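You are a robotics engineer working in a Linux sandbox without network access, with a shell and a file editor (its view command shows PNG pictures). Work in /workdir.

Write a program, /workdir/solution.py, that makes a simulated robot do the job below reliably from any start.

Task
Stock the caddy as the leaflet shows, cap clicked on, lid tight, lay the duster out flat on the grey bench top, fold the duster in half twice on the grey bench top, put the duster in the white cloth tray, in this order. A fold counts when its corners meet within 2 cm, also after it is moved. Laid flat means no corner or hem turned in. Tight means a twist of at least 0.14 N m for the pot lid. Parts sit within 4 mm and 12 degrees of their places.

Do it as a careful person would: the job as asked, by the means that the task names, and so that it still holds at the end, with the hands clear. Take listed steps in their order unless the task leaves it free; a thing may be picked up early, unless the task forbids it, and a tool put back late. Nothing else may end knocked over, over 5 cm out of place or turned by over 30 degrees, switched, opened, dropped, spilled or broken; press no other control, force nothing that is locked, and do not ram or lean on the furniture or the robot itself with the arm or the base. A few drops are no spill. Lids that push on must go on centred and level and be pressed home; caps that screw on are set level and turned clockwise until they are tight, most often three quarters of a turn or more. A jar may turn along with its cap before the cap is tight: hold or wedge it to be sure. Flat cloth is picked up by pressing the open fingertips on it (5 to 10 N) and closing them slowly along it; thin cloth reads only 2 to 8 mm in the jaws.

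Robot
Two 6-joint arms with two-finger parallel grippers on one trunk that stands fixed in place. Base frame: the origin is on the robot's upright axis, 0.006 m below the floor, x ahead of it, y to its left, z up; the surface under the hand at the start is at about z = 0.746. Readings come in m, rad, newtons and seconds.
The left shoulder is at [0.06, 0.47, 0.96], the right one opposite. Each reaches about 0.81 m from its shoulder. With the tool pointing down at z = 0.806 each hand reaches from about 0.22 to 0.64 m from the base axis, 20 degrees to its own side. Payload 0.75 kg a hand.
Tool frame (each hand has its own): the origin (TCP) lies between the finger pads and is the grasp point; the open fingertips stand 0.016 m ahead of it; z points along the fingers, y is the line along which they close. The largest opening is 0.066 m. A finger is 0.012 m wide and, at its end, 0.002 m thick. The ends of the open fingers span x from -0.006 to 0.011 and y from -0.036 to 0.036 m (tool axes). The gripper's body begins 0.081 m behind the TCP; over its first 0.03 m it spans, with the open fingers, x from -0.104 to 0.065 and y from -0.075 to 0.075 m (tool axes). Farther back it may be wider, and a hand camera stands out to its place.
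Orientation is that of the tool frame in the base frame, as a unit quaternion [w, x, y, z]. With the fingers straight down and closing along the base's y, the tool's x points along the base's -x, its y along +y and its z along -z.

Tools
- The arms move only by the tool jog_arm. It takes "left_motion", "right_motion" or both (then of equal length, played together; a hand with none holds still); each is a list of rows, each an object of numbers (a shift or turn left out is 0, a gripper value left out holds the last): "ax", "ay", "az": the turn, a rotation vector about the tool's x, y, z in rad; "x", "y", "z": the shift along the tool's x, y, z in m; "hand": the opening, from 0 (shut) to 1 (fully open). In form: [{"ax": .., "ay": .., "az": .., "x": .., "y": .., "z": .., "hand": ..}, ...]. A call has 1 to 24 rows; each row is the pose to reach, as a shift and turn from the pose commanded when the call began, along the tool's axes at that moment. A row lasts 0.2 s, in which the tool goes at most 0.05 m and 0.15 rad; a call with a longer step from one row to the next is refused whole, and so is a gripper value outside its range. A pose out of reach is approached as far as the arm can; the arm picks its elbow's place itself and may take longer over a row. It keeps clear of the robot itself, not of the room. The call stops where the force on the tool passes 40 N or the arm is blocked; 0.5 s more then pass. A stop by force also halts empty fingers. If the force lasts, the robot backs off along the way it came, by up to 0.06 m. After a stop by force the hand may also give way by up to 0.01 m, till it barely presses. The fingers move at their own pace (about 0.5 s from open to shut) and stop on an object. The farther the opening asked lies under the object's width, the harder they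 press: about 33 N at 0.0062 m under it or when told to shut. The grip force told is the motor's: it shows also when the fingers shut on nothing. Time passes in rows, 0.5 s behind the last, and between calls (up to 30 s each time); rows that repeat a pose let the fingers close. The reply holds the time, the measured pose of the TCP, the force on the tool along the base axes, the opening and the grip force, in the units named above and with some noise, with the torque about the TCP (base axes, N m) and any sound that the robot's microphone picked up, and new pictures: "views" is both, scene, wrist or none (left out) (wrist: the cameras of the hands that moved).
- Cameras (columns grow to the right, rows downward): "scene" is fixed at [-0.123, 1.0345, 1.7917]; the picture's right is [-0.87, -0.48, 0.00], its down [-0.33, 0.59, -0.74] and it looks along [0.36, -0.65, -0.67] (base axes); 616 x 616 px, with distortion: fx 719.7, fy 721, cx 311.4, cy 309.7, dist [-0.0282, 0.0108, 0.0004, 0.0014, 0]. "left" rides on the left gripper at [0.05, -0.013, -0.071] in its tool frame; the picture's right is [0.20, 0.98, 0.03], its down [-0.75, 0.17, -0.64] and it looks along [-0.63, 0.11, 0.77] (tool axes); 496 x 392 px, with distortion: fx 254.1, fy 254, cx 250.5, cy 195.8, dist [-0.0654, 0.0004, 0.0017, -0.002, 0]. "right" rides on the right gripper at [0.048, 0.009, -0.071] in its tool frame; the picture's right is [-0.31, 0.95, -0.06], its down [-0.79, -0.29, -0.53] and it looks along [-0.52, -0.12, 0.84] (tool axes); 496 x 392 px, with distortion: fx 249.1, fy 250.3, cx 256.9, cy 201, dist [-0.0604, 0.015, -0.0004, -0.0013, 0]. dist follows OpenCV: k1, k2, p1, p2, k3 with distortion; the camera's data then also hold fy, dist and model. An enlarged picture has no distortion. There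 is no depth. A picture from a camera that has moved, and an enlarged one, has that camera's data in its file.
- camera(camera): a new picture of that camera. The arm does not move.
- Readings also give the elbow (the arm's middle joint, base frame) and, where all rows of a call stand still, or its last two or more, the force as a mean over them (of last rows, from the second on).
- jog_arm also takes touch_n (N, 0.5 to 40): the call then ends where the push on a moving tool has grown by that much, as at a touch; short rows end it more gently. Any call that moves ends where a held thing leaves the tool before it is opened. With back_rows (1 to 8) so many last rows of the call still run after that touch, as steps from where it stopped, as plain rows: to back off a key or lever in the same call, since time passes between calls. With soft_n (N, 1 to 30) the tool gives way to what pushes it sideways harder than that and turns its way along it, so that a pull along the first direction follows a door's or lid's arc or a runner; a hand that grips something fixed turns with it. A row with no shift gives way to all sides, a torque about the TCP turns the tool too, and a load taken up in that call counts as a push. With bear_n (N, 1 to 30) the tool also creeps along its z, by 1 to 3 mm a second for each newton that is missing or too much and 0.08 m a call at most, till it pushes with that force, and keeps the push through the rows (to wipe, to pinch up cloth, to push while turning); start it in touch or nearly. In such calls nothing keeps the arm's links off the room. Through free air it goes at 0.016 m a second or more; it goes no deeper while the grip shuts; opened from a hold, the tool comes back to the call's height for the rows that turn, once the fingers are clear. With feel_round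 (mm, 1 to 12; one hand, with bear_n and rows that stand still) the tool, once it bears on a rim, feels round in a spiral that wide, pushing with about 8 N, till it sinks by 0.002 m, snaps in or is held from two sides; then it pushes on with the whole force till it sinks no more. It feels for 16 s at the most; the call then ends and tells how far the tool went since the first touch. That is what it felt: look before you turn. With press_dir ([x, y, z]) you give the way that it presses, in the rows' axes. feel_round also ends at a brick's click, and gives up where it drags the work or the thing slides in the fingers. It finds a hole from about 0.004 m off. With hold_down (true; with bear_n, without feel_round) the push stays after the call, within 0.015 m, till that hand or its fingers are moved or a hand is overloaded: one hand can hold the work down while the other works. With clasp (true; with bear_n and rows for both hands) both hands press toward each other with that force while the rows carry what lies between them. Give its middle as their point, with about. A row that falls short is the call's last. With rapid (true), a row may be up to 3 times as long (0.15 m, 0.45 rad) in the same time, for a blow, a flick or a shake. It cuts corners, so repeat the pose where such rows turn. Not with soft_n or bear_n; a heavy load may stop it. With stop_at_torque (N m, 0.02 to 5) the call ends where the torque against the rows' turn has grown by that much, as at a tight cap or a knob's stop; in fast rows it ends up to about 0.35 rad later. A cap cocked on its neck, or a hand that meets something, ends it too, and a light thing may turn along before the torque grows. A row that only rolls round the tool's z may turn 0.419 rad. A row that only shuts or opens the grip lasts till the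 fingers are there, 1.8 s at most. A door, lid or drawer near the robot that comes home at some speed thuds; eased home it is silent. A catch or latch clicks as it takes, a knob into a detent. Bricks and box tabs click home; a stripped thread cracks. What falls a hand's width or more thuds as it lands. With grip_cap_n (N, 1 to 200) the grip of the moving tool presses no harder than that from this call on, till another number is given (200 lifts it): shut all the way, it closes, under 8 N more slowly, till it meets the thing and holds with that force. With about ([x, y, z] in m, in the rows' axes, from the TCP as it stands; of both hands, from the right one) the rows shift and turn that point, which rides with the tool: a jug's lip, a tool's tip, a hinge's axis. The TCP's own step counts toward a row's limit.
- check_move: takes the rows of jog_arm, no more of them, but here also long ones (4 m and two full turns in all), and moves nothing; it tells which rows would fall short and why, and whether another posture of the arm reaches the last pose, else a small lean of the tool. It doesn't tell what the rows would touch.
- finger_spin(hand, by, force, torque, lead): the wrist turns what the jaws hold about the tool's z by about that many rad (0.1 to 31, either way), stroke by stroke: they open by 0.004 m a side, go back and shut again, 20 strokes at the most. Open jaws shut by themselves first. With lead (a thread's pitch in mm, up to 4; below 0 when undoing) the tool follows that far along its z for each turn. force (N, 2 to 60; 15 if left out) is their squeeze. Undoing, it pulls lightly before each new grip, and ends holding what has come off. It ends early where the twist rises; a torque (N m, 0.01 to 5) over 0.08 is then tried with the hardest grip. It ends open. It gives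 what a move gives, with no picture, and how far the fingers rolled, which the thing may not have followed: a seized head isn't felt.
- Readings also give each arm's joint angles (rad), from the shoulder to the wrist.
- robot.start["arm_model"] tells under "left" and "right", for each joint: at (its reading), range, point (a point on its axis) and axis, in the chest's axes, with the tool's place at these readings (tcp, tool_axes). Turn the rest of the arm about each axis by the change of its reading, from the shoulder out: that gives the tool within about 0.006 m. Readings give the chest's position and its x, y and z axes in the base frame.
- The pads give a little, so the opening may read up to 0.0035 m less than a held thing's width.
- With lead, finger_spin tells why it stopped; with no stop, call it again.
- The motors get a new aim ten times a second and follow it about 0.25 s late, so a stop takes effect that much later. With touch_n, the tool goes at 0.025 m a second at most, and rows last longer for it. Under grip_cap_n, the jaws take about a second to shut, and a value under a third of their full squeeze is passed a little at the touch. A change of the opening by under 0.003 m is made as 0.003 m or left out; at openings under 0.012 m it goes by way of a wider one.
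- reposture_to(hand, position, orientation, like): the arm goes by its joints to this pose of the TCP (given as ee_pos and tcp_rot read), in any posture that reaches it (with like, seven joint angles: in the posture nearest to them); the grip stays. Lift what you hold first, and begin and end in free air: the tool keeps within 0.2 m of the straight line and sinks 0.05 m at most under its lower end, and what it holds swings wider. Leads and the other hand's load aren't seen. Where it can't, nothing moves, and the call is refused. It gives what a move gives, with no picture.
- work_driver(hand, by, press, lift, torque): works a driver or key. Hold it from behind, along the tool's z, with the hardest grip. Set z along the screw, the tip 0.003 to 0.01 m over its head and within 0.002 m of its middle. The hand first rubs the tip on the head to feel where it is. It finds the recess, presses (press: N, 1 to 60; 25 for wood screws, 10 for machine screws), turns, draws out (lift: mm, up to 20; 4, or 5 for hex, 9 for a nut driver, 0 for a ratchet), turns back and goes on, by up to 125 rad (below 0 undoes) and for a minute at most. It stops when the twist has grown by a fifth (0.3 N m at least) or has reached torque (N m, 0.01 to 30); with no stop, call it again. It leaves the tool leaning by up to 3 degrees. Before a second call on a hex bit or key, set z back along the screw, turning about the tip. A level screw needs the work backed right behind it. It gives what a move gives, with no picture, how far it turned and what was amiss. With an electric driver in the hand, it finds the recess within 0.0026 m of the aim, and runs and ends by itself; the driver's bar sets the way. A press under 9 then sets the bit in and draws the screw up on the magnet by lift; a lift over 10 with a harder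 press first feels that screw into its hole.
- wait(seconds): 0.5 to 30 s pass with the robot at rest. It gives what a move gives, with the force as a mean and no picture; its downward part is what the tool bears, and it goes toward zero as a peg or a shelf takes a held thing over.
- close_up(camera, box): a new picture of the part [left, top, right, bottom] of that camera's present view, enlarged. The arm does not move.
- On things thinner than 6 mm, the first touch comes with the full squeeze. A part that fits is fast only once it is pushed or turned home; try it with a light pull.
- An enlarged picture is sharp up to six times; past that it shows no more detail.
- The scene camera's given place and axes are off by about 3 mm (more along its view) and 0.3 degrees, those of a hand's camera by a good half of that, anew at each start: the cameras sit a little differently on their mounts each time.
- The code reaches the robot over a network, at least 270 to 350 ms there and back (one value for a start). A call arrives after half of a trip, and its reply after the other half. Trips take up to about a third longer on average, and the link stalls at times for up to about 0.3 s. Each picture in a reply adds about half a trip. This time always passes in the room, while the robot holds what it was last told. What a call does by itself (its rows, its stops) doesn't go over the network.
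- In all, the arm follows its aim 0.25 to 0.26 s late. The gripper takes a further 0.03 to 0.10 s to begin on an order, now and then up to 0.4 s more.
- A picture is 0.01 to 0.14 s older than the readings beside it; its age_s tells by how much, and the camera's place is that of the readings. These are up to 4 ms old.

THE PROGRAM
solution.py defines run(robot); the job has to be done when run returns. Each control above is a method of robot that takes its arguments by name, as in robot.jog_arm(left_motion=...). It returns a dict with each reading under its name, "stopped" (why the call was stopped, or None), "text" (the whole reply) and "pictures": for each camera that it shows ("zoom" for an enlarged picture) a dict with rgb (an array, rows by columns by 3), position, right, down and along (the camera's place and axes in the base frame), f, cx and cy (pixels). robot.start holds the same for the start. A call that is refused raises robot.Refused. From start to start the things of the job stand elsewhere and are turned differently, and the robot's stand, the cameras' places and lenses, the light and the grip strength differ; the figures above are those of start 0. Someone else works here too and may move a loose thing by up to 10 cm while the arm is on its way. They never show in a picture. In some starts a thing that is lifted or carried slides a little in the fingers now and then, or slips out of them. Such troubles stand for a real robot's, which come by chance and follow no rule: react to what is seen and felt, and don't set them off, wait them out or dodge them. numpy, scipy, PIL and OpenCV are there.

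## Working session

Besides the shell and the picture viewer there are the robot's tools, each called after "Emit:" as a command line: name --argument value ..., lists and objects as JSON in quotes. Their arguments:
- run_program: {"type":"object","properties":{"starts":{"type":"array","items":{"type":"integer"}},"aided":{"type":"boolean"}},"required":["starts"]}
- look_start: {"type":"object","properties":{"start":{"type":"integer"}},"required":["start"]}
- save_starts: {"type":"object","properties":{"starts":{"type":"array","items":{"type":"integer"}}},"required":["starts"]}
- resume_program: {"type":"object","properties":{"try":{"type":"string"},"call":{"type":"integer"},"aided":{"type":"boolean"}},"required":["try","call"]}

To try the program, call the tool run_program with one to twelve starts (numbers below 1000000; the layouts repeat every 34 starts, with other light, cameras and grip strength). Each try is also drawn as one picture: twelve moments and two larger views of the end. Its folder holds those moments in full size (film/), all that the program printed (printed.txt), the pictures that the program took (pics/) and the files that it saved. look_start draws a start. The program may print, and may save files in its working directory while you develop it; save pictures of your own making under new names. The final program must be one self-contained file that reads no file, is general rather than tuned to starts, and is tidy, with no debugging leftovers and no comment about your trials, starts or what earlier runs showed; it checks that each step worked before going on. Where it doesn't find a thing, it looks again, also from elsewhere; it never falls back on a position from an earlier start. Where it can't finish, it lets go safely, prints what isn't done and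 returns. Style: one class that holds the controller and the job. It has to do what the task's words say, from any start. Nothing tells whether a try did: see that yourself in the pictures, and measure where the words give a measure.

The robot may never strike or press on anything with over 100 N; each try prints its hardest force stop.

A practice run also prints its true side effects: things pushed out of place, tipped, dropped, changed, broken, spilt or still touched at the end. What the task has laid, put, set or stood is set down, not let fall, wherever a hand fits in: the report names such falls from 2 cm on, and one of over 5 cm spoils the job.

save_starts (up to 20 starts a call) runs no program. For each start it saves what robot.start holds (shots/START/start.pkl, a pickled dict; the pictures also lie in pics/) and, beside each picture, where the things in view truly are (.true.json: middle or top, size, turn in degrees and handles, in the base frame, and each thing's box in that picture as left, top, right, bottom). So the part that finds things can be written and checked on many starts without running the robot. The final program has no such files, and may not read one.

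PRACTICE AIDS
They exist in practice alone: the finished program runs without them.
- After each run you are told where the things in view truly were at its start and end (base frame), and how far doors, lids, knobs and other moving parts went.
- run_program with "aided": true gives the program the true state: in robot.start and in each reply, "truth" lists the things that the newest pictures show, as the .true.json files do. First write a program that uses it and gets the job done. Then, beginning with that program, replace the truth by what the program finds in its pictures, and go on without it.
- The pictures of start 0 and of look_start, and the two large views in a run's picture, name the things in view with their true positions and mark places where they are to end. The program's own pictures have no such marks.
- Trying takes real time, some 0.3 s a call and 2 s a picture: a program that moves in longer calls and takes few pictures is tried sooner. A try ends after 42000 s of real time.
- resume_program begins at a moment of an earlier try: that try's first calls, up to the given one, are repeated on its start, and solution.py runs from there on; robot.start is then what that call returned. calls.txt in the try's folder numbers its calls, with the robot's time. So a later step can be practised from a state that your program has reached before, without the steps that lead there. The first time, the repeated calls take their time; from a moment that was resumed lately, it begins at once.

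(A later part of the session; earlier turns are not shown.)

Emit:
resume_program --try "129_start134" --call 780 --aided true

```text
start 134: the program ran to its end; ended at 1549 s after 57 calls; force stops 0; side effects: none; picture: runs/139_start134/film.png
truly, at the start (base frame, m): care caddy middle [0.564, 0.157, 0.755], turned -100.0 degrees; spray can middle [0.378, -0.09, 0.791], turned -135.0 degrees; grease pot middle [0.428, 0.02, 0.766], turned -89.0 degrees; oil bottle middle [0.458, 0.362, 0.79], turned -167.0 degrees; wire brush middle [0.394, -0.372, 0.759], turned 80.0 degrees; brass rod middle [0.351, -0.396, 0.755], turned 87.0 degrees; polishing stone middle [0.306, -0.393, 0.755], turned 87.0 degrees; can cap middle [0.29, 0.068, 0.754], turned 97.0 degrees; pot lid middle [0.585, 0.389, 0.747], turned 87.0 degrees; duster middle [0.531, -0.197, 0.757], its own corners [[0.493, -0.127, 0.741], [0.422, -0.215, 0.741], [0.615, -0.23, 0.741], [0.652, -0.13, 0.755]], 30% lying open; grey bench top top [0.596, -0.145, 0.74], turned -90.0 degrees; white cloth tray top [0.618, -0.476, 0.744], turned -112.0 degrees; tool rest middle [0.363, -0.343, 0.746], turned -93.0 degrees; cloth tray middle [0.618, -0.476, 0.753], turned -112.0 degrees
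truly, at the end (base frame, m): care caddy middle [0.541, 0.314, 0.755], turned -75.0 degrees; spray can middle [0.542, 0.38, 0.798], turned -97.0 degrees; grease pot middle [0.574, 0.262, 0.773], turned -163.0 degrees; wire brush middle [0.494, 0.368, 0.803], turned 3.0 degrees; polishing stone middle [0.525, 0.25, 0.797], turned 14.0 degrees; can cap middle [0.542, 0.38, 0.841], turned 127.0 degrees; pot lid middle [0.574, 0.262, 0.797], turned -94.0 degrees; duster middle [0.619, -0.461, 0.748], its own corners [[0.586, -0.357, 0.75], [0.601, -0.357, 0.746], [0.596, -0.358, 0.745], [0.587, -0.364, 0.763]], 27% lying open; grey bench top top [0.596, -0.145, 0.74], turned -90.0 degrees; white cloth tray top [0.618, -0.476, 0.744], turned -112.0 degrees; cloth tray middle [0.618, -0.476, 0.753], turned -112.0 degrees; tool rest middle [0.36, -0.343, 0.746], turned -93.0 degrees; leaflet middle [0.759, 0.193, 0.873], turned -87.0 degrees
```

```bash
cd /workdir; for r in $(ls -d runs/*_start134 | tail -2); do echo $r; cut -c1-200 $r/notes.txt | grep -v ' go \| tray 0'; done
```

```text
runs/138_start134
VARIANT first=0
[785 1450.6] cloth area 0.27 sides [178. 145. 181. 151.] dent 9 | (0.27, 22) [[575, 34, 15], [587, 23, 3], [587, 28, 1], [579, 20, 20]] ('GAP', [15, 5, 20, 22, 19, 19])
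[787 1455.4] aim right [1.   1.83] 1.0
[795 1472.6] cloth area 0.264 sides [179. 143. 179. 146.] dent 11 | (0.27, 23) [[336, -94, 12], [342, -77, 3], [338, -79, 1], [346, -84, 20]] ('GAP', [16, 4, 20, 21, 18, 18])
[795 1472.6] tow -0.0323 [array([ 0.47, -0.15]), array([ 0.57, -0.28]), array([ 0.66, -0.42]), array([ 0.59, -0.55])] lean 0.14
[797 1477.2] aim right [-0.64  0.23] 1.0
[801 1485.5] pinch right 0.048 3.0 0.0077 [ 4.1  1.5 -2. ] [-0.8  -0.86  1.14] [ 474.09 -148.64] lean 0.1719
[802 1485.5]    SNAP gripped [[328, -90, 12], [334, -73, 3], [330, -75, 1], [337, -80, 19]] [0.0656, 0.0077] [317, 6]
[805 1495.4]    SNAP towed [[589, -383, 12], [605, -384, 6], [600, -383, 5], [593, -391, 29]] [0.0656, 0.0071] [317, 15]
[809 1501.7] cloth area 0.254 sides [175. 136. 178. 145.] dent 6 | (0.27, 28) [[589, -383, 11], [605, -384, 6], [600, -383, 5], [592, -391, 28]] ('GAP', [19, 5, 16, 25, 12, 26])
[809 1501.7] in tray -0.011
[810 1501.7]    SNAP in [[589, -383, 11], [605, -384, 6], [600, -383, 5], [592, -391, 28]] [0.0656, 0.066] [317, 284]
[812 1504.7] cloth area 0.254 sides [175. 135. 178. 145.] dent 7 | (0.27, 28) [[589, -383, 11], [605, -384, 6], [600, -383, 5], [592, -391, 28]] ('GAP', [19, 5, 16, 25, 12, 26])
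[814 1508.1] aim right [1.78 0.12] 0.9905
[819 1516.2]    SNAP patted [[591, -382, 11], [607, -383, 6], [602, -382, 5], [594, -390, 28]] [0.0656, 0.0117] [308, 74]
[821 1519.9] aim right [2.91 1.4 ] 0.8992
[826 1528.3]    SNAP patted [[592, -382, 10], [607, -383, 6], [603, -382, 5], [594, -388, 23]] [0.0656, 0.0117] [315, 77]
[828 1531.6] cloth area 0.254 sides [177. 136. 177. 145.] dent 6 | (0.27, 23) [[592, -382, 10], [607, -383, 6], [603, -382, 5], [594, -388, 23]] ('GAP', [14, 4, 15, 21, 12, 21])
[830 1535.8] aim right [1.79 0.19] 1.0
[836 1546.8] cloth area 0.254 sides [177. 136. 177. 145.] dent 7 | (0.27, 23) [[592, -381, 10], [607, -382, 6], [603, -381, 5], [594, -387, 23]] ('GAP', [14, 4, 15, 21, 12, 21])
[837 1546.8]    SNAP in [[592, -381, 10], [607, -382, 6], [603, -381, 5], [594, -387, 23]] [0.0656, 0.066] [310, 285]
runs/139_start134
VARIANT ungather=(0.035,-1)
[785 1450.5] cloth area 0.27 sides [177. 145. 181. 150.] dent 9 | (0.27, 22) [[575, 34, 15], [587, 23, 3], [587, 28, 1], [579, 20, 20]] ('GAP', [15, 5, 20, 22, 19, 19])
[787 1455.2] aim right [0.74 1.67] 1.0
[795 1472.4] cloth area 0.265 sides [180. 143. 180. 147.] dent 12 | (0.27, 22) [[337, -93, 13], [343, -76, 3], [339, -78, 1], [348, -83, 20]] ('GAP', [16, 4, 20, 21, 19, 19])
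[795 1472.4] tow -0.035 [array([ 0.48, -0.15]), array([ 0.57, -0.29]), array([ 0.66, -0.42]), array([ 0.59, -0.55])] lean 0.14
[797 1477.0] aim right [0.01 0.32] 1.0
[801 1485.2] pinch right 0.048 3.0 0.0083 [ 5.3  3.2 -2.6] [ 1.42 -1.18  1.4 ] [ 475.11 -150.63] lean 0.1719
[802 1485.2]    SNAP gripped [[331, -92, 12], [336, -75, 3], [332, -77, 1], [340, -84, 19]] [0.0656, 0.0083] [316, 6]
[805 1495.1]    SNAP towed [[581, -380, 12], [596, -380, 6], [591, -380, 5], [586, -390, 30]] [0.0656, 0.0082] [316, 13]
[809 1502.0] cloth area 0.252 sides [176. 135. 177. 145.] dent 7 | (0.27, 28) [[590, -357, 11], [604, -358, 6], [600, -358, 5], [593, -367, 28]] ('GAP', [19, 4, 14, 25, 11, 26])
[809 1502.0] in tray -0.0171
[810 1502.0]    SNAP in [[590, -357, 11], [604, -358, 6], [600, -358, 5], [593, -367, 28]] [0.0656, 0.066] [316, 284]
[812 1505.0] cloth area 0.252 sides [176. 135. 175. 145.] dent 6 | (0.27, 28) [[590, -357, 11], [604, -358, 6], [600, -358, 5], [593, -367, 28]] ('GAP', [19, 4, 14, 25, 11, 26])
[814 1508.5] aim right [1.96 1.02] 0.9882
[819 1516.6]    SNAP patted [[590, -357, 11], [605, -357, 6], [600, -357, 5], [593, -366, 28]] [0.0656, 0.0117] [311, 74]
[821 1520.2] aim right [0.95 0.97] 0.9558
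[826 1528.5]    SNAP patted [[592, -356, 10], [606, -357, 6], [602, -357, 5], [593, -363, 23]] [0.0656, 0.0117] [312, 74]
[828 1531.8] cloth area 0.253 sides [177. 135. 176. 145.] dent 6 | (0.27, 23) [[592, -356, 10], [606, -357, 6], [602, -357, 5], [593, -363, 23]] ('GAP', [14, 4, 14, 21, 11, 22])
[830 1536.1] aim right [ 1.68 -0.66] 1.0
[836 1547.0] cloth area 0.252 sides [177. 135. 174. 145.] dent 7 | (0.27, 23) [[592, -356, 10], [607, -356, 6], [602, -357, 5], [593, -363, 23]] ('GAP', [14, 5, 15, 21, 11, 23])
[837 1547.0]    SNAP in [[592, -356, 10], [607, -356, 6], [602, -357, 5], [593, -363, 23]] [0.0656, 0.0656] [318, 287]
```

```bash
cd /workdir; export PYTHONPATH=$PYTHONPATH:.; python - <<'E'
from dev.ed import *
import re
f='70_cloth.py'
t=open('src/'+f).read()
t=re.sub(r"        if V.get\('ungather'\).*\n        else:  #D\n ","",t);open('src/'+f,'w').write(t)
put(f,'put_away','''    def put_away(self):
        """Turn the folded duster's last crease toward the tray, tow it in, slide it clear of the walls and pat it down."""
        self.find_tray()
        hand, tray = self.nearer_hand(self.place["tray"][:3, 3]), self.place["tray"]
        start = carry(self.site, [-0.01, -0.06 * SENSE[hand], 0])
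        entry = min(carry(tray, [0.12 * EX, -0.12 * EX]), key=lambda end: length(end - start))
        start, patted = pose(about_z(bearing(entry - start)), start), self.mishaps > 1
        for attempt in range(9):
            rim = self.see_in_tray() if length(self.place["duster"][:3, 3] - tray[:3, 3]) < 0.1 else None
            if rim is not None:
                tray = self.place["tray"]
                self.note('in tray', outside_box(*carry(inverse(tray), rim).T[:2], TRAY_SIZE).max())  #D
                if outside_box(*carry(inverse(tray), rim).T[:2], TRAY_SIZE).max() > (0.0 if self.mishaps or attempt > 4 else -0.005):
                    self.shove(rim, hand, tray @ pose(about_z(np.pi * (tray[:3, 0] @ self.place["duster"][:3, 0] < 0)), 0))
                elif patted:
                    return
                else:
                    self.pat(rim)
                    patted = True
                continue
            rim = self.see_duster()
            miss = six_of(inverse(start) @ self.frame_of(rim, self.place["duster"][:3, 0]))
            if abs(miss[2]) > 0.3 or length(miss[3:]) > 0.04:
                self.shove(rim, hand, start)
                continue
            if not self.mishaps:
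                self.pat(rim)
            self.tow_duster(rim, hand)
        raise RuntimeError("the duster is not in the tray")
''')
sub(f,"                self.snap('patted', frame[:3, 3], (0.3, 0.2, 0.04))  #D\n","",1)
sub(f,"        self.snap('towed', tray[:3, 3], (0.3, 0.2, 0.04))  #D\n","",1)
sub(f,"corner + 0.02 * unit(frame[:3, 3] - corner)","corner + 0.018 * unit(frame[:3, 3] - corner)",1)
E
python dev/show.py tow_duster | tail -8; python build.py tmp/y4.py
```

```text
        self.note('tow', path[-1][:3, 0] @ tray[:3, 1], [p[:2, 3] for p in path[::13]], 'lean', np.arccos(-options[0][1][0][2, 2]))  #D
        tips = shifted(self.take_aim({hand: options[0][1][0]}, rim)[hand], 0.005 * UP)
        self.pinch({hand: pose(turn(0.1 * nose[:3, 1]) @ tips[:3, :3], tips[:3, 3])}, 0.048, 3.0, {hand: nose[:3, 0]})
        self.snap('gripped', frame[:3, 3], (0.3, 0.2, 0.04))  #D
        self.place["duster"] = pose(path[-1][:3, :3], tray[:3, 3])
        self.sweep([{hand: move @ tips} for move in moves], 0.016)
        self.play({hand: [self.aim[hand]] * 3}, {hand: 0.03})
        self.sweep([self.raised({hand: self.tips(hand)}, 0.08)], touching=False)
UNKNOWN in_tool
unused: {'work'} set()
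```

Emit:
run_program --starts '[148,149,150,151,152,153,154,156,157,158,178,180]' --aided true

```text
start 148: the program ran to its end; ended at 1285 s after 687 calls; force stops 0; side effects: none; picture: runs/140_start148/film.png
truly, at the start (base frame, m): care caddy middle [0.499, 0.303, 0.756], turned 55.0 degrees; spray can middle [0.323, 0.358, 0.792], turned 67.0 degrees; grease pot middle [0.311, 0.212, 0.767], turned -149.0 degrees; oil bottle middle [0.294, 0.286, 0.792], turned 75.0 degrees; wire brush middle [0.341, -0.337, 0.76], turned -56.0 degrees; brass rod middle [0.371, -0.328, 0.759], turned 121.0 degrees; polishing stone middle [0.278, -0.336, 0.756], turned 32.0 degrees; can cap middle [0.337, 0.155, 0.755], turned -18.0 degrees; pot lid middle [0.283, -0.064, 0.748], turned 3.0 degrees; duster middle [0.477, -0.029, 0.76], its own corners [[0.377, 0.009, 0.747], [0.415, -0.102, 0.742], [0.537, 0.01, 0.742], [0.463, 0.074, 0.742]], 27% lying open; grey bench top top [0.583, -0.016, 0.741], turned -89.0 degrees; white cloth tray top [0.547, -0.368, 0.745], turned -109.0 degrees; tool rest middle [0.35, -0.306, 0.747], turned -58.0 degrees; cloth tray middle [0.547, -0.368, 0.754], turned -109.0 degrees
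truly, at the end (base frame, m): care caddy middle [0.486, 0.311, 0.756], turned 54.0 degrees; spray can middle [0.433, 0.27, 0.799], turned 52.0 degrees; grease pot middle [0.508, 0.369, 0.774], turned 155.0 degrees; oil bottle middle [0.468, 0.317, 0.799], turned 163.0 degrees; wire brush middle [0.472, 0.24, 0.804], turned 7.0 degrees; brass rod middle [0.508, 0.289, 0.803], turned 123.0 degrees; polishing stone middle [0.545, 0.339, 0.798], turned -35.0 degrees; can cap middle [0.433, 0.27, 0.843], turned -6.0 degrees; pot lid middle [0.508, 0.369, 0.798], turned -111.0 degrees; duster middle [0.543, -0.376, 0.75], its own corners [[0.51, -0.276, 0.747], [0.502, -0.283, 0.756], [0.513, -0.271, 0.752], [0.515, -0.276, 0.749]], 26% lying open; grey bench top top [0.583, -0.016, 0.741], turned -89.0 degrees; white cloth tray top [0.547, -0.368, 0.745], turned -109.0 degrees; cloth tray middle [0.547, -0.368, 0.754], turned -109.0 degrees; tool rest middle [0.351, -0.306, 0.747], turned -58.0 degrees

start 149: the program ran to its end; ended at 1219 s after 653 calls; force stops 0; side effects: none; picture: runs/140_start149/film.png
truly, at the start (base frame, m): care caddy middle [0.551, 0.35, 0.759], turned 61.0 degrees; spray can middle [0.476, 0.218, 0.795], turned -122.0 degrees; grease pot middle [0.386, 0.15, 0.77], turned -18.0 degrees; oil bottle middle [0.383, 0.405, 0.794], turned 91.0 degrees; wire brush middle [0.359, -0.245, 0.764], turned -82.0 degrees; brass rod middle [0.317, -0.271, 0.762], turned -68.0 degrees; polishing stone middle [0.272, -0.269, 0.762], turned -66.0 degrees; can cap middle [0.342, 0.239, 0.757], turned -101.0 degrees; pot lid middle [0.398, 0.273, 0.75], turned -120.0 degrees; duster middle [0.513, -0.03, 0.764], its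 own corners [[0.444, 0.041, 0.745], [0.422, -0.066, 0.745], [0.574, -0.034, 0.745], [0.577, 0.074, 0.745]], 26% lying open; grey bench top top [0.563, 0.019, 0.744], turned -92.0 degrees; white cloth tray top [0.537, -0.273, 0.748], turned -77.0 degrees; tool rest middle [0.329, -0.279, 0.75], turned -82.0 degrees; cloth tray middle [0.537, -0.273, 0.756], turned -77.0 degrees; leaflet middle [0.771, 0.327, 0.877], turned -89.0 degrees
truly, at the end (base frame, m): care caddy middle [0.535, 0.368, 0.759], turned 68.0 degrees; spray can middle [0.495, 0.315, 0.802], turned -107.0 degrees; grease pot middle [0.539, 0.429, 0.777], turned -110.0 degrees; oil bottle middle [0.515, 0.369, 0.801], turned 159.0 degrees; wire brush middle [0.54, 0.297, 0.807], turned 70.0 degrees; brass rod middle [0.562, 0.352, 0.806], turned -42.0 degrees; polishing stone middle [0.584, 0.411, 0.801], turned -21.0 degrees; can cap middle [0.495, 0.315, 0.845], turned -99.0 degrees; pot lid middle [0.539, 0.429, 0.801], turned 33.0 degrees; duster middle [0.539, -0.283, 0.752], its own corners [[0.46, -0.208, 0.756], [0.462, -0.212, 0.751], [0.459, -0.213, 0.749], [0.461, -0.217, 0.762]], 26% lying open; grey bench top top [0.563, 0.019, 0.744], turned -92.0 degrees; white cloth tray top [0.537, -0.273, 0.748], turned -77.0 degrees; leaflet middle [0.771, 0.327, 0.877], turned -89.0 degrees

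start 150: the program ran to its end; ended at 2506 s after 1375 calls; force stops 0; side effects: none; picture: runs/140_start150/film.png
truly, at the start (base frame, m): care caddy middle [0.53, 0.322, 0.746], turned -97.0 degrees; spray can middle [0.305, 0.151, 0.782], turned -79.0 degrees; grease pot middle [0.288, -0.022, 0.757], turned 130.0 degrees; oil bottle middle [0.423, 0.102, 0.781], turned -22.0 degrees; wire brush middle [0.338, -0.376, 0.75], turned -35.0 degrees; brass rod middle [0.295, -0.381, 0.749], turned 9.0 degrees; polishing stone middle [0.237, -0.381, 0.737], turned 7.0 degrees; can cap middle [0.56, 0.122, 0.745], turned 124.0 degrees; pot lid middle [0.261, 0.222, 0.738], turned -107.0 degrees; duster middle [0.452, -0.062, 0.751], its own corners [[0.359, -0.017, 0.732], [0.386, -0.123, 0.746], [0.515, -0.054, 0.732], [0.496, 0.059, 0.739]], 24% lying open; grey bench top top [0.55, -0.061, 0.731], turned -89.0 degrees; white cloth tray top [0.572, -0.325, 0.735], turned -116.0 degrees; tool rest middle [0.319, -0.362, 0.737], turned -35.0 degrees; cloth tray middle [0.572, -0.325, 0.744], turned -116.0 degrees
truly, at the end (base frame, m): care caddy middle [0.534, 0.313, 0.746], turned -110.0 degrees; spray can middle [0.573, 0.367, 0.789], turned -62.0 degrees; grease pot middle [0.53, 0.252, 0.764], turned -70.0 degrees; oil bottle middle [0.554, 0.311, 0.788], turned -75.0 degrees; wire brush middle [0.527, 0.384, 0.794], turned 71.0 degrees; brass rod middle [0.507, 0.329, 0.793], turned 59.0 degrees; polishing stone middle [0.484, 0.268, 0.788], turned -109.0 degrees; can cap middle [0.573, 0.367, 0.832], turned 141.0 degrees; pot lid middle [0.53, 0.252, 0.788], turned -41.0 degrees; duster middle [0.565, -0.329, 0.74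], its own corners [[0.534, -0.231, 0.745], [0.553, -0.227, 0.737], [0.544, -0.228, 0.738], [0.54, -0.231, 0.745]], 27% lying open; grey bench top top [0.55, -0.061, 0.731], turned -89.0 degrees; white cloth tray top [0.572, -0.325, 0.735], turned -116.0 degrees; cloth tray middle [0.572, -0.325, 0.744], turned -116.0 degrees; tool rest middle [0.335, -0.357, 0.737], turned -33.0 degrees

start 151: the program ran to its end; ended at 1392 s after 733 calls; force stops 0; side effects: none; picture: runs/140_start151/film.png
truly, at the start (base frame, m): care caddy middle [0.641, 0.257, 0.753], turned -103.0 degrees; spray can middle [0.347, -0.102, 0.788], turned -150.0 degrees; grease pot middle [0.572, 0.126, 0.764], turned -113.0 degrees; oil bottle middle [0.55, 0.414, 0.788], turned 157.0 degrees; wire brush middle [0.317, -0.426, 0.757], turned 135.0 degrees; brass rod middle [0.422, -0.409, 0.756], turned 136.0 degrees; polishing stone middle [0.372, -0.419, 0.756], turned 161.0 degrees; can cap middle [0.41, 0.219, 0.751], turned 9.0 degrees; pot lid middle [0.449, 0.11, 0.744], turned -49.0 degrees; duster middle [0.561, -0.129, 0.754], its own corners [[0.488, -0.042, 0.739], [0.457, -0.16, 0.739], [0.616, -0.148, 0.739], [0.622, -0.029, 0.739]], 30% lying open; grey bench top top [0.622, -0.092, 0.738], turned -91.0 degrees; white cloth tray top [0.633, -0.419, 0.742], turned -135.0 degrees; tool rest middle [0.382, -0.414, 0.744], turned -61.0 degrees
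truly, at the end (base frame, m): care caddy middle [0.65, 0.269, 0.753], turned -105.0 degrees; spray can middle [0.684, 0.327, 0.795], turned -109.0 degrees; grease pot middle [0.652, 0.208, 0.771], turned -179.0 degrees; oil bottle middle [0.67, 0.269, 0.795], turned -146.0 degrees; wire brush middle [0.637, 0.338, 0.801], turned 165.0 degrees; brass rod middle [0.621, 0.282, 0.8], turned -57.0 degrees; polishing stone middle [0.599, 0.21, 0.794], turned 75.0 degrees; can cap middle [0.684, 0.327, 0.839], turned 55.0 degrees; pot lid middle [0.652, 0.208, 0.795], turned -163.0 degrees; duster middle [0.632, -0.427, 0.746], its own corners [[0.651, -0.321, 0.748], [0.654, -0.32, 0.746], [0.655, -0.318, 0.743], [0.636, -0.327, 0.75]], 27% lying open; grey bench top top [0.622, -0.092, 0.738], turned -91.0 degrees; white cloth tray top [0.633, -0.419, 0.742], turned -135.0 degrees; leaflet middle [0.836, 0.228, 0.871], turned -92.0 degrees

start 152: the program ran to its end; ended at 1431 s after 793 calls; force stops 0; side effects: none; picture: runs/140_start152/film.png
truly, at the start (base frame, m): care caddy middle [0.611, 0.265, 0.753], turned -85.0 degrees; spray can middle [0.369, 0.165, 0.789], turned -49.0 degrees; grease pot middle [0.324, 0.369, 0.764], turned -95.0 degrees; oil bottle middle [0.648, 0.015, 0.789], turned -157.0 degrees; wire brush middle [0.375, -0.389, 0.757], turned 75.0 degrees; brass rod middle [0.33, -0.384, 0.756], turned 86.0 degrees; polishing stone middle [0.286, -0.372, 0.744], turned 17.0 degrees; can cap middle [0.451, 0.19, 0.752], turned 90.0 degrees; pot lid middle [0.369, -0.041, 0.745], turned 7.0 degrees; duster middle [0.521, -0.077, 0.756], its own corners [[0.454, -0.002, 0.739], [0.435, -0.113, 0.751], [0.572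, -0.096, 0.739], [0.566, 0.034, 0.739]], 30% lying open; grey bench top top [0.604, -0.064, 0.738], turned -93.0 degrees; white cloth tray top [0.648, -0.294, 0.742], turned -120.0 degrees; tool rest middle [0.386, -0.355, 0.744], turned -94.0 degrees
truly, at the end (base frame, m): care caddy middle [0.652, 0.252, 0.753], turned -105.0 degrees; spray can middle [0.686, 0.31, 0.796], turned -44.0 degrees; grease pot middle [0.654, 0.191, 0.771], turned -51.0 degrees; oil bottle middle [0.67, 0.253, 0.796], turned -101.0 degrees; wire brush middle [0.637, 0.322, 0.801], turned -38.0 degrees; brass rod middle [0.624, 0.264, 0.8], turned -19.0 degrees; polishing stone middle [0.609, 0.204, 0.795], turned 76.0 degrees; can cap middle [0.686, 0.31, 0.84], turned 90.0 degrees; pot lid middle [0.654, 0.191, 0.795], turned 160.0 degrees; duster middle [0.641, -0.298, 0.746], its own corners [[0.603, -0.197, 0.746], [0.602, -0.199, 0.744], [0.599, -0.201, 0.743], [0.6, -0.204, 0.753]], 26% lying open; grey bench top top [0.604, -0.064, 0.738], turned -93.0 degrees; white cloth tray top [0.648, -0.294, 0.742], turned -120.0 degrees; tool rest middle [0.383, -0.354, 0.744], turned -95.0 degrees; cloth tray middle [0.648, -0.294, 0.751], turned -120.0 degrees

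start 153: the program ran to its end; ended at 1251 s after 638 calls; force stops 0; side effects: none; picture: runs/140_start153/film.png
truly, at the start (base frame, m): care caddy middle [0.447, 0.421, 0.746], turned -176.0 degrees; spray can middle [0.344, 0.3, 0.782], turned -62.0 degrees; grease pot middle [0.417, 0.064, 0.757], turned -90.0 degrees; oil bottle middle [0.582, 0.212, 0.781], turned -16.0 degrees; wire brush middle [0.379, -0.407, 0.744], turned -100.0 degrees; brass rod middle [0.337, -0.397, 0.747], turned -137.0 degrees; polishing stone middle [0.29, -0.384, 0.743], turned -136.0 degrees; can cap middle [0.518, 0.177, 0.745], turned -3.0 degrees; pot lid middle [0.34, -0.014, 0.738], turned 128.0 degrees; duster middle [0.508, -0.099, 0.75], its own corners [[0.42, -0.053, 0.732], [0.438, -0.172, 0.732], [0.585, -0.078, 0.732], [0.544, 0.025, 0.732]], 28% lying open; grey bench top top [0.559, -0.054, 0.731], turned -87.0 degrees; white cloth tray top [0.609, -0.384, 0.735], turned -95.0 degrees; tool rest middle [0.337, -0.456, 0.737], turned -137.0 degrees
truly, at the end (base frame, m): care caddy middle [0.447, 0.421, 0.746], turned -176.0 degrees; spray can middle [0.512, 0.407, 0.789], turned -41.0 degrees; grease pot middle [0.389, 0.399, 0.764], turned 145.0 degrees; oil bottle middle [0.454, 0.404, 0.788], turned 4.0 degrees; wire brush middle [0.509, 0.456, 0.794], turned -176.0 degrees; brass rod middle [0.451, 0.452, 0.793], turned -28.0 degrees; polishing stone middle [0.388, 0.448, 0.788], turned 91.0 degrees; can cap middle [0.512, 0.407, 0.834], turned 20.0 degrees; pot lid middle [0.389, 0.399, 0.788], turned -67.0 degrees; duster middle [0.611, -0.391, 0.739], its own corners [[0.562, -0.293, 0.742], [0.56, -0.3, 0.74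], [0.558, -0.297, 0.736], [0.555, -0.305, 0.743]], 26% lying open; grey bench top top [0.559, -0.054, 0.731], turned -87.0 degrees; white cloth tray top [0.609, -0.384, 0.735], turned -95.0 degrees; cloth tray middle [0.609, -0.384, 0.744], turned -95.0 degrees; tool rest middle [0.336, -0.455, 0.737], turned -137.0 degrees

start 154: the program ran to its end; ended at 2317 s after 1204 calls; force stops 0; side effects: none; picture: runs/140_start154/film.png
truly, at the start (base frame, m): care caddy middle [0.677, 0.264, 0.75], turned -112.0 degrees; spray can middle [0.394, 0.281, 0.786], turned -112.0 degrees; grease pot middle [0.512, 0.337, 0.761], turned -109.0 degrees; oil bottle middle [0.427, 0.118, 0.786], turned -106.0 degrees; wire brush middle [0.401, -0.224, 0.755], turned -82.0 degrees; brass rod middle [0.358, -0.212, 0.751], turned -82.0 degrees; polishing stone middle [0.315, -0.198, 0.741], turned -170.0 degrees; can cap middle [0.623, 0.112, 0.749], turned -90.0 degrees; pot lid middle [0.408, 0.374, 0.742], turned -120.0 degrees; duster middle [0.557, -0.104, 0.753], its own corners [[0.514, -0.011, 0.739], [0.455, -0.128, 0.737], [0.632, -0.146, 0.736], [0.649, -0.021, 0.746]], 29% lying open; grey bench top top [0.625, -0.054, 0.736], turned -97.0 degrees; white cloth tray top [0.636, -0.376, 0.739], turned -92.0 degrees; tool rest middle [0.399, -0.255, 0.741], turned -82.0 degrees
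truly, at the end (base frame, m): care caddy middle [0.701, 0.372, 0.75], turned -106.0 degrees; spray can middle [0.735, 0.428, 0.793], turned 150.0 degrees; grease pot middle [0.704, 0.31, 0.768], turned 83.0 degrees; oil bottle middle [0.72, 0.371, 0.793], turned -144.0 degrees; wire brush middle [0.688, 0.441, 0.798], turned 84.0 degrees; brass rod middle [0.673, 0.386, 0.797], turned 86.0 degrees; polishing stone middle [0.655, 0.325, 0.792], turned 75.0 degrees; can cap middle [0.735, 0.428, 0.837], turned -85.0 degrees; pot lid middle [0.704, 0.31, 0.792], turned -53.0 degrees; duster middle [0.513, 0.001, 0.738], its own corners [[0.39, 0.185, 0.742], [0.413, -0.123, 0.736], [0.604, -0.156, 0.746], [0.615, 0.131, 0.739]], 93% lying open; grey bench top top [0.625, -0.054, 0.736], turned -97.0 degrees; white cloth tray top [0.636, -0.376, 0.739], turned -92.0 degrees; tool rest middle [0.4, -0.255, 0.741], turned -82.0 degrees; cloth tray middle [0.636, -0.376, 0.748], turned -92.0 degrees
Stopped: 'time'. Not done: lay out and fold the duster; put the duster in the tray; put the caddy back.

start 156: the program ran to its end; ended at 1343 s after 696 calls; force stops 0; side effects: none; picture: runs/140_start156/film.png
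truly, at the start (base frame, m): care caddy middle [0.555, 0.209, 0.762], turned -123.0 degrees; spray can middle [0.676, 0.177, 0.798], turned -117.0 degrees; grease pot middle [0.374, 0.145, 0.773], turned -87.0 degrees; oil bottle middle [0.368, 0.09, 0.797], turned 127.0 degrees; wire brush middle [0.381, -0.367, 0.766], turned 174.0 degrees; brass rod middle [0.346, -0.329, 0.765], turned -101.0 degrees; polishing stone middle [0.285, -0.338, 0.765], turned -114.0 degrees; can cap middle [0.505, 0.406, 0.761], turned 17.0 degrees; pot lid middle [0.368, 0.004, 0.753], turned 5.0 degrees; duster middle [0.534, -0.003, 0.766], its own corners [[0.478, 0.07, 0.748], [0.436, -0.03, 0.75], [0.598, -0.017, 0.748], [0.593, 0.099, 0.748]], 25% lying open; grey bench top top [0.593, -0.059, 0.747], turned -94.0 degrees; white cloth tray top [0.538, -0.337, 0.751], turned -98.0 degrees; tool rest middle [0.331, -0.34, 0.753], turned -94.0 degrees; cloth tray middle [0.538, -0.337, 0.76], turned -98.0 degrees
truly, at the end (base frame, m): care caddy middle [0.533, 0.2, 0.762], turned -131.0 degrees; spray can middle [0.589, 0.237, 0.805], turned -152.0 degrees; grease pot middle [0.506, 0.144, 0.78], turned 179.0 degrees; oil bottle middle [0.551, 0.191, 0.804], turned -132.0 degrees; wire brush middle [0.553, 0.268, 0.81], turned 60.0 degrees; brass rod middle [0.514, 0.224, 0.809], turned 24.0 degrees; polishing stone middle [0.47, 0.175, 0.804], turned 49.0 degrees; can cap middle [0.589, 0.237, 0.848], turned -58.0 degrees; pot lid middle [0.506, 0.144, 0.804], turned -157.0 degrees; duster middle [0.531, -0.353, 0.755], its own corners [[0.479, -0.257, 0.754], [0.481, -0.259, 0.753], [0.477, -0.261, 0.752], [0.474, -0.265, 0.762]], 26% lying open; grey bench top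 top [0.593, -0.059, 0.747], turned -94.0 degrees; white cloth tray top [0.538, -0.337, 0.751], turned -98.0 degrees; leaflet middle [0.824, 0.118, 0.88], turned -91.0 degrees

start 157: the program ran to its end; ended at 1245 s after 641 calls; force stops 0; side effects: none; picture: runs/140_start157/film.png
truly, at the start (base frame, m): care caddy middle [0.56, 0.386, 0.752], turned -98.0 degrees; spray can middle [0.382, 0.346, 0.788], turned 91.0 degrees; grease pot middle [0.314, 0.356, 0.763], turned -69.0 degrees; oil bottle middle [0.236, 0.391, 0.787], turned 23.0 degrees; wire brush middle [0.393, -0.29, 0.756], turned 83.0 degrees; brass rod middle [0.349, -0.305, 0.755], turned 93.0 degrees; polishing stone middle [0.313, -0.332, 0.743], turned 56.0 degrees; can cap middle [0.609, 0.088, 0.751], turned 149.0 degrees; pot lid middle [0.353, 0.182, 0.743], turned -23.0 degrees; duster middle [0.488, -0.105, 0.755], its own corners [[0.413, -0.051, 0.738], [0.409, -0.159, 0.738], [0.565, -0.084, 0.739], [0.543, 0.011, 0.743]], 27% lying open; grey bench top top [0.576, -0.066, 0.737], turned -85.0 degrees; white cloth tray top [0.587, -0.381, 0.741], turned -64.0 degrees; tool rest middle [0.381, -0.273, 0.743], turned -64.0 degrees
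truly, at the end (base frame, m): care caddy middle [0.554, 0.385, 0.752], turned -102.0 degrees; spray can middle [0.585, 0.443, 0.795], turned 98.0 degrees; grease pot middle [0.56, 0.325, 0.77], turned 81.0 degrees; oil bottle middle [0.573, 0.387, 0.794], turned -32.0 degrees; wire brush middle [0.536, 0.453, 0.8], turned 137.0 degrees; brass rod middle [0.523, 0.395, 0.799], turned -42.0 degrees; polishing stone middle [0.51, 0.335, 0.794], turned 78.0 degrees; can cap middle [0.585, 0.443, 0.838], turned 172.0 degrees; pot lid middle [0.56, 0.325, 0.794], turned 68.0 degrees; duster middle [0.587, -0.391, 0.745], its own corners [[0.491, -0.336, 0.743], [0.496, -0.338, 0.743], [0.494, -0.34, 0.742], [0.492, -0.349, 0.748]], 27% lying open; grey bench top top [0.576, -0.066, 0.737], turned -85.0 degrees; white cloth tray top [0.587, -0.381, 0.741], turned -64.0 degrees; cloth tray middle [0.587, -0.381, 0.75], turned -64.0 degrees; tool rest middle [0.38, -0.273, 0.743], turned -63.0 degrees

start 158: the program ran to its end; ended at 1222 s after 657 calls; force stops 0; side effects: none; picture: runs/140_start158/film.png
truly, at the start (base frame, m): care caddy middle [0.505, 0.306, 0.764], turned 93.0 degrees; spray can middle [0.618, 0.246, 0.8], turned 106.0 degrees; grease pot middle [0.342, -0.081, 0.775], turned 151.0 degrees; oil bottle middle [0.51, 0.104, 0.799], turned -16.0 degrees; wire brush middle [0.384, -0.322, 0.765], turned -144.0 degrees; brass rod middle [0.34, -0.308, 0.767], turned -173.0 degrees; polishing stone middle [0.299, -0.288, 0.763], turned -144.0 degrees; can cap middle [0.379, 0.06, 0.763], turned -57.0 degrees; pot lid middle [0.298, 0.304, 0.756], turned -84.0 degrees; duster middle [0.526, -0.083, 0.769], its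 own corners [[0.414, -0.05, 0.757], [0.45, -0.151, 0.751], [0.617, -0.073, 0.75], [0.55, 0.045, 0.751]], 28% lying open; grey bench top top [0.573, -0.041, 0.749], turned -88.0 degrees; white cloth tray top [0.651, -0.277, 0.753], turned -120.0 degrees; tool rest middle [0.333, -0.334, 0.755], turned -144.0 degrees; cloth tray middle [0.651, -0.277, 0.762], turned -120.0 degrees
truly, at the end (base frame, m): care caddy middle [0.52, 0.283, 0.764], turned 77.0 degrees; spray can middle [0.49, 0.223, 0.807], turned 64.0 degrees; grease pot middle [0.517, 0.344, 0.782], turned 44.0 degrees; oil bottle middle [0.502, 0.282, 0.806], turned -47.0 degrees; wire brush middle [0.537, 0.213, 0.812], turned 59.0 degrees; brass rod middle [0.549, 0.27, 0.811], turned -64.0 degrees; polishing stone middle [0.56, 0.333, 0.806], turned -13.0 degrees; can cap middle [0.49, 0.223, 0.852], turned -76.0 degrees; pot lid middle [0.517, 0.344, 0.806], turned 38.0 degrees; duster middle [0.648, -0.277, 0.757], its own corners [[0.628, -0.169, 0.76], [0.637, -0.17, 0.755], [0.632, -0.171, 0.754], [0.623, -0.176, 0.762]], 27% lying open; grey bench top top [0.573, -0.041, 0.749], turned -88.0 degrees; white cloth tray top [0.651, -0.277, 0.753], turned -120.0 degrees; cloth tray middle [0.651, -0.277, 0.762], turned -120.0 degrees; tool rest middle [0.329, -0.333, 0.755], turned -144.0 degrees

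start 178: the program ran to its end; ended at 1648 s after 910 calls; force stops 0; side effects: none; picture: runs/140_start178/film.png
truly, at the start (base frame, m): care caddy middle [0.506, 0.292, 0.751], turned -72.0 degrees; spray can middle [0.313, 0.435, 0.787], turned -8.0 degrees; grease pot middle [0.398, 0.458, 0.762], turned 59.0 degrees; oil bottle middle [0.256, 0.177, 0.787], turned -63.0 degrees; wire brush middle [0.407, -0.386, 0.749], turned -71.0 degrees; brass rod middle [0.364, -0.401, 0.754], turned 57.0 degrees; polishing stone middle [0.317, -0.402, 0.754], turned -23.0 degrees; can cap middle [0.334, 0.29, 0.75], turned 75.0 degrees; pot lid middle [0.372, 0.174, 0.743], turned 154.0 degrees; duster middle [0.48, -0.038, 0.753], its own corners [[0.389, 0.001, 0.737], [0.392, -0.11, 0.737], [0.566, -0.027, 0.737], [0.48, 0.084, 0.737]], 33% lying open; grey bench top top [0.566, -0.018, 0.736], turned -83.0 degrees; white cloth tray top [0.633, -0.377, 0.74], turned -98.0 degrees; tool rest middle [0.357, -0.424, 0.742], turned -123.0 degrees; cloth tray middle [0.633, -0.377, 0.749], turned -98.0 degrees
truly, at the end (base frame, m): care caddy middle [0.506, 0.292, 0.751], turned -72.0 degrees; spray can middle [0.313, 0.435, 0.787], turned -8.0 degrees; grease pot middle [0.398, 0.458, 0.762], turned 59.0 degrees; oil bottle middle [0.256, 0.177, 0.787], turned -63.0 degrees; wire brush middle [0.407, -0.386, 0.749], turned -71.0 degrees; brass rod middle [0.364, -0.401, 0.754], turned 57.0 degrees; polishing stone middle [0.317, -0.402, 0.754], turned -23.0 degrees; can cap middle [0.334, 0.29, 0.75], turned 75.0 degrees; pot lid middle [0.372, 0.174, 0.743], turned 154.0 degrees; duster middle [0.48, -0.038, 0.753], its own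 corners [[0.389, 0.001, 0.737], [0.392, -0.11, 0.737], [0.566, -0.027, 0.737], [0.48, 0.084, 0.737]], 33% lying open; grey bench top top [0.566, -0.018, 0.736], turned -83.0 degrees; white cloth tray top [0.633, -0.377, 0.74], turned -98.0 degrees; tool rest middle [0.357, -0.424, 0.742], turned -123.0 degrees; cloth tray middle [0.633, -0.377, 0.749], turned -98.0 degrees
Stopped: the can was not found. Not done: put the can in its place; put the oil in its place; put the pot in its place; put the cap in its place; put the lid in its place; tighten the lid; put the brush in its place; put the rod in its place; put the stone in its place; make room for the duster; lay out and fold the duster; put the duster in the tray; put the caddy back.

start 180: the program ran to its end; ended at 1153 s after 599 calls; force stops 0; side effects: none; picture: runs/140_start180/film.png
truly, at the start (base frame, m): care caddy middle [0.536, 0.245, 0.751], turned -79.0 degrees; spray can middle [0.428, 0.235, 0.787], turned -88.0 degrees; grease pot middle [0.364, 0.055, 0.762], turned -120.0 degrees; oil bottle middle [0.434, -0.025, 0.786], turned 90.0 degrees; wire brush middle [0.397, -0.353, 0.752], turned 116.0 degrees; brass rod middle [0.357, -0.346, 0.754], turned 106.0 degrees; polishing stone middle [0.308, -0.366, 0.742], turned 38.0 degrees; can cap middle [0.314, 0.115, 0.749], turned -160.0 degrees; pot lid middle [0.415, 0.313, 0.742], turned 8.0 degrees; duster middle [0.498, -0.13, 0.755], its own corners [[0.427, -0.069, 0.737], [0.423, -0.193, 0.743], [0.57, -0.126, 0.737], [0.545, -0.009, 0.737]], 28% lying open; grey bench top top [0.57, -0.095, 0.736], turned -85.0 degrees; white cloth tray top [0.627, -0.348, 0.74], turned -72.0 degrees; tool rest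 middle [0.375, -0.306, 0.742], turned -64.0 degrees
truly, at the end (base frame, m): care caddy middle [0.568, 0.269, 0.751], turned -90.0 degrees; spray can middle [0.587, 0.333, 0.794], turned -89.0 degrees; grease pot middle [0.586, 0.21, 0.769], turned 88.0 degrees; oil bottle middle [0.587, 0.273, 0.793], turned -160.0 degrees; wire brush middle [0.536, 0.334, 0.799], turned 79.0 degrees; brass rod middle [0.537, 0.274, 0.798], turned -16.0 degrees; polishing stone middle [0.538, 0.211, 0.793], turned 1.0 degrees; can cap middle [0.587, 0.333, 0.837], turned -139.0 degrees; pot lid middle [0.586, 0.21, 0.793], turned 112.0 degrees; duster middle [0.628, -0.36, 0.744], its own corners [[0.541, -0.292, 0.743], [0.543, -0.297, 0.742], [0.541, -0.299, 0.741], [0.541, -0.305, 0.752]], 26% lying open; grey bench top top [0.57, -0.095, 0.736], turned -85.0 degrees; white cloth tray top [0.627, -0.348, 0.74], turned -72.0 degrees; cloth tray middle [0.627, -0.348, 0.748], turned -72.0 degrees; tool rest middle [0.373, -0.305, 0.742], turned -64.0 degrees
```

```bash
cd /workdir; export PYTHONPATH=$PYTHONPATH:.; python tmp/seq.py '140_*'; python tmp/gap2.py '140_*'; bash tmp/n.sh '140_*' 'FAILED' 130 | awk '{k=$0; sub(/\[[^]]*\]/,"",k)} k!=p{print} {p=k}'; head -70 runs/140_start178/notes.txt | cut -c1-170 | grep -v ' go '
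```

```text
140_start148 >379:27/286 p>388:43/245 p>397:55/228 nL>423:94/35 rSf>448:98/14 sw>458:97/12 fLf>486:96/8 >537:51/267 sw>548:51/267 >614:26/437 >619:26/437 >629:26/437 >654:26/440 >668:26/439
140_start149 >396:26/296 p>405:45/267 p>414:55/262 nS>445:89/96 nLf>469:99/5* >519:51/270 sw>529:51/270 >579:26/439 >584:26/439 >594:26/439 >619:26/438 >633:26/438
140_start150 >755:24/286 p>764:39/257 p>773:48/263 p>782:54/272 nS>805:75/106 nSf>828:80/111 lSf>861:97/62 nSf>891:94/72 lLf>921:94/58 nLf>951:96/56 rSf>986:98/32 nSf>1015:96/48 rLf>1045:98/33 fLf>1086:95/57 nSf>1117:93/74 nLf>1146:95/65 nLf>1180:99/11 >1231:52/263 sw>1241:51/263 >1300:25/436 >1305:25/436 >1315:26/431 >1340:27/433 >1354:27/434
140_start151 >474:30/280 p>483:43/210 p>492:56/208 nL>521:98/8* >572:51/267 sw>582:51/267 >643:26/437 >648:26/437 >657:26/438 >666:27/438 >691:27/439 >699:27/439 >713:27/439
140_start152 >520:30/296 p>529:60/167 p>538:73/160 nL>565:96/32 fLf>590:98/6* >650:51/268 sw>660:50/268 >711:25/442 >716:25/442 >725:26/443 >734:26/443 >759:26/441 >773:26/440
140_start153 >373:28/279 p>382:47/226 p>391:54/227 nL>430:96/35 >498:51/257 sw>508:51/258 >568:26/437 >573:26/437 >582:26/438 >591:26/438 >616:26/438 >630:26/439
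140_start154 >424:29/267 p>433:44/192 p>442:55/194 nL>468:89/74 nLf>492:96/57 rSf>524:95/71 p>533:92/76 p>542:91/80 rLf>572:87/83 rSf>608:97/46 rLf>638:98/39 nLf>667:97/72 nLf>696:97/68 nLf>730:97/72 rSf>769:88/105 p>778:86/113 p>787:84/125 p>796:88/116 lSf>839:88/98 nLf>868:97/75 fSf>903:89/128 nSf>938:93/97 p>947:90/105 nSf>981:86/138 p>990:92/113 nSf>1024:80/173 p>1033:91/120 p>1042:88/128 fLf>1078:87/147 nSf>1108:88/146 pX>1121:92/124 p>1130:92/126 p>1139:93/125 nSf>1170:91/121 fSf>1200:93/122
140_start156 >426:25/298 p>435:41/247 p>444:60/233 nL>470:96/25 fLf>500:99/6* >560:51/266 sw>571:51/267 >621:26/443 >626:26/443 >636:26/444 >661:26/442 >675:26/442
140_start157 >391:27/291 p>400:48/276 p>409:54/277 nL>438:94/59 fLf>468:99/4* >518:51/268 sw>529:51/267 >579:26/441 >584:26/441 >594:26/441 >619:27/441 >633:27/441
140_start158 >396:28/247 p>405:48/242 p>414:59/242 nL>441:99/4* >507:50/257 sw>517:51/259 >567:26/436 >572:26/436 >581:26/436 >590:27/435 >615:26/433 >623:27/438 >637:27/439
140_start178 
140_start180 >371:28/292 p>380:39/210 p>389:53/222 nL>416:97/23 >466:50/269 sw>476:50/267 >526:26/444 >531:26/444 >541:26/443 >566:26/439 >580:26/439
140_start148    0, -5, 3   7, -3, 4   5, -3,16  2D   8 3D  18 |   1, -4, 2   5, -1, 5  -9,  5, 9  2D  16 3D  17
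140_start149   -1, -2, 2   0,  0, 7   4, -4,11  2D   7 3D  14 |   0, -3, 2   4, -2, 7  -4, -1,13  2D   9 3D  14
140_start150    0, 10, 4   0,  8, 7 -12, 17,13  2D  22 3D  25 |  -4,  7, 1  -9, 10, 8 -11, 15, 8  2D  19 3D  21
140_start151    0,  0, 5  -7,  1, 6  -9,  0, 9  2D   9 3D  13 |  -2,  0, 3  -4,  0, 5 -19,  6, 7  2D  21 3D  22
140_start152    2, -1, 0   2, -1, 2   5, -2,11  2D   6 3D  13 |   3, -1, 1   5, -1, 3  -2, -2,10  2D   8 3D  10
140_start153   -7, -4, 7   0, -2,10   0, -4,14  2D   9 3D  16 |  -2, -2, 4   4, -3, 6  -8,  2, 7  2D  14 3D  14
140_start156    3, -4, 0   1, -2, 1   5, -2,12  2D   6 3D  14 |   2, -3, 1   4, -1, 2  -4,  2,10  2D   9 3D  13
140_start157    1, -1, 0   3,  3, 1   2,  3, 6  2D   6 3D   8 |   0, -2, 1   4,  0, 1  -7,  5, 6  2D  13 3D  14
140_start158    1, -4, 1  -5,  6, 4   0,  3, 6  2D  13 3D  14 |   3, -3, 1   0,  4, 6  -8,  5, 8  2D  15 3D  17
140_start180    1, -3, 0   1,  0, 1   9,-11,10  2D  15 3D  19 |   1, -2, 1   6, -2, 2  -5,  1,11  2D  13 3D  16
[[-0.1, -1.9, 2.7], [0.4, 0.7, 5.0], [0.9, -0.4, 11.5]] [[3.0, 4.6, 2.2], [4.0, 3.8, 2.8], [6.5, 7.3, 3.2]]
[[0.4, -1.7, 1.7], [2.1, 0.4, 4.5], [-8.2, 4.2, 8.9]] [[2.6, 3.3, 1.0], [5.0, 3.8, 2.2], [4.7, 4.7, 2.0]]
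[[0.5, 0.1, -1.0], [1.8, -0.3, -0.5], [-9.1, 4.6, -2.6]] [[2.4, 1.5, 1.4], [4.4, 1.6, 1.6], [4.2, 4.3, 3.3]]
== 140_start148
[363 667.0] FAILED clear_site a way leads out of reach
== 140_start149
== 140_start150
[181 293.4] FAILED ('lid',) the lid was not found
== 140_start151
== 140_start152
[148 230.5] FAILED ('pot',) the pot was not found
== 140_start153
== 140_start154
[1114 2144.8] FAILED fold_duster the duster is not folded
== 140_start156
== 140_start157
[345 656.6] FAILED ('stone',) the stone is not where it was
== 140_start158
[299 536.6] FAILED ('rod',) stopped in row 6 (right hand): the held thing left the tool; the commanded pose is now the measured on
== 140_start178
[91 139.2] FAILED ('can',) the can was not found
== 140_start180
[5 2.8] search_caddy [1.] True [0.5  0.29 0.73]
[7 2.8]    first 0.8379
[8 2.8] confirm leaflet scene 0.8795 0.5777 [616.93 266.15 732.67] -90.6769 
[8 2.8] duster 0.8334 ('vs truth', [26.6, -46.3, 25.5], None, None)
[8 2.8]    first 0.603
[9 2.8] confirm tray scene 0.5916 0.4439 [ 655.1  -355.16  732.67] 172.4658 ('vs truth', [30.6, 23.6, -0.5], -98.0, 0)
[9 2.8]    first 0.2635
[10 2.8] confirm tray scene 0.234 0.1075 [ 694.58 -116.36  732.67] 145.3376 ('vs truth', [68.4, 262.7, -0.5], -98.0, 0)
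[10 2.8]    first 0.6158
[11 2.8] confirm rest scene 0.6116 0.1638 [ 365.77 -414.26  732.67] 7.5667 ('vs truth', [17.7, 9.5, 0.0], -123.0, 0)
[11 2.8]    first 0.4682
[12 2.8] confirm rest scene 0.3488 0.1897 [ 531.12 -192.75  732.67] 54.4477 ('vs truth', [181.5, 232.2, -0.0], -123.0, 0)
[12 2.8]    first 0.49
[13 2.8] confirm pot scene 0.6318 0.4717 [ 269.73 -181.74  732.67] 0.0 ('vs truth', [-121.0, -640.7, -0.0], 59.0, 0)
[18 16.2] calib right [1.] [-8.04 21.18 30.88]
[22 20.3] calib right [0.99] [1.39 1.83 4.31]
[24 26.2] calib right [1.] [0.34 0.6  0.24]
[26 30.1] calib right [0.99] [-1.2   0.16 -0.02]
[28 33.3] calib right [0.99] [ 0.29 -0.3  -0.54]
[30 37.3] calib right [0.99] [-0.41  0.39 -0.06]
[32 40.6] calib right [0.99] [-0.26  0.08 -0.21]
[32 40.6] calibrated right 7 [ 0.    0.14 -0.1  -3.18  1.06  3.43] [-0.9  -0.26  0.77 -0.31  0.4  -0.93  0.3  -0.22 -1.11  0.46  1.2   1.63 -0.44 -0.26  1.59  0.42  0.7 ]
[37 47.5] calib left [1.] [-2.98 -8.75  5.46]
[41 54.0] calib left [1.] [6.03 6.58 5.24]
[43 58.7] calib left [1.] [ 0.69 -0.69  0.66]
[45 63.5] calib left [1.] [-0.05 -1.2  -0.85]
[48 71.2] calib left [1.] [ 0.73  0.5  -0.39]
[50 75.1] calib left [0.99] [ 0.4  -0.15  0.36]
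[52 78.3] calib left [0.99] [-0.27  0.12  0.08]
[52 78.3] calibrated left 7 [ 0.    0.07 -0.61 -1.71 -1.18 -2.86] [ 0.55  0.76 -0.54 -1.32 -0.14 -1.08  0.14 -1.33 -0.6  -0.51 -1.   -1.01  0.8   0.61 -0.53 -0.19  0.58] 
[55 82.3] search_caddy [1.] True [0.5  0.29 0.73]
[57 82.3]    first 0.4905
[58 82.3] confirm pot scene 0.5801 0.3585 [ 284.17 -189.35  732.67] 0.0 ('vs truth', [-106.5, -648.2, 0.0], 59.0, 0)
[64 93.2]    first 0.5551
[65 93.2] confirm pot right 0.5637 0.3962 [ 395.28 -124.13  732.67] -0.0 ('vs truth', [4.2, -582.2, -0.0], 59.0, 0)
[73 109.5] MARK cal real 109 cpu 8
[91 139.2] FAILED ('can',) the can was not found
[122 193.7] FAILED ('can',) the can was not found
[163 264.4] FAILED ('can',) the can was not found
[214 356.5] FAILED ('can',) the can was not found
[276 470.2] FAILED ('can',) the can was not found
[346 599.4] FAILED ('can',) the can was not found
[416 729.6] FAILED ('can',) the can was not found
[486 859.8] FAILED ('can',) the can was not found
[556 990.4] FAILED ('can',) the can was not found
[626 1120.3] FAILED ('can',) the can was not found
[696 1249.8] FAILED ('can',) the can was not found
[766 1380.6] FAILED ('can',) the can was not found
[836 1510.7] FAILED ('can',) the can was not found
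[852 1538.6] RESYNC right [ -3.77  -6.95  54.54   2.21 -16.67  -1.79]
[906 1640.7] FAILED ('can',) the can was not found
[906 1640.7] Traceback (most recent call last):
  File "solution.py", line 3124, in work
    self.achieve(*steps[0][1:])
    ~~~~~~~~~~~~^^^^^^^^^^^^^^^
  File "solution.py", line 3046, in achieve
    raise RuntimeError(trouble)
RuntimeError: the can was not found
```

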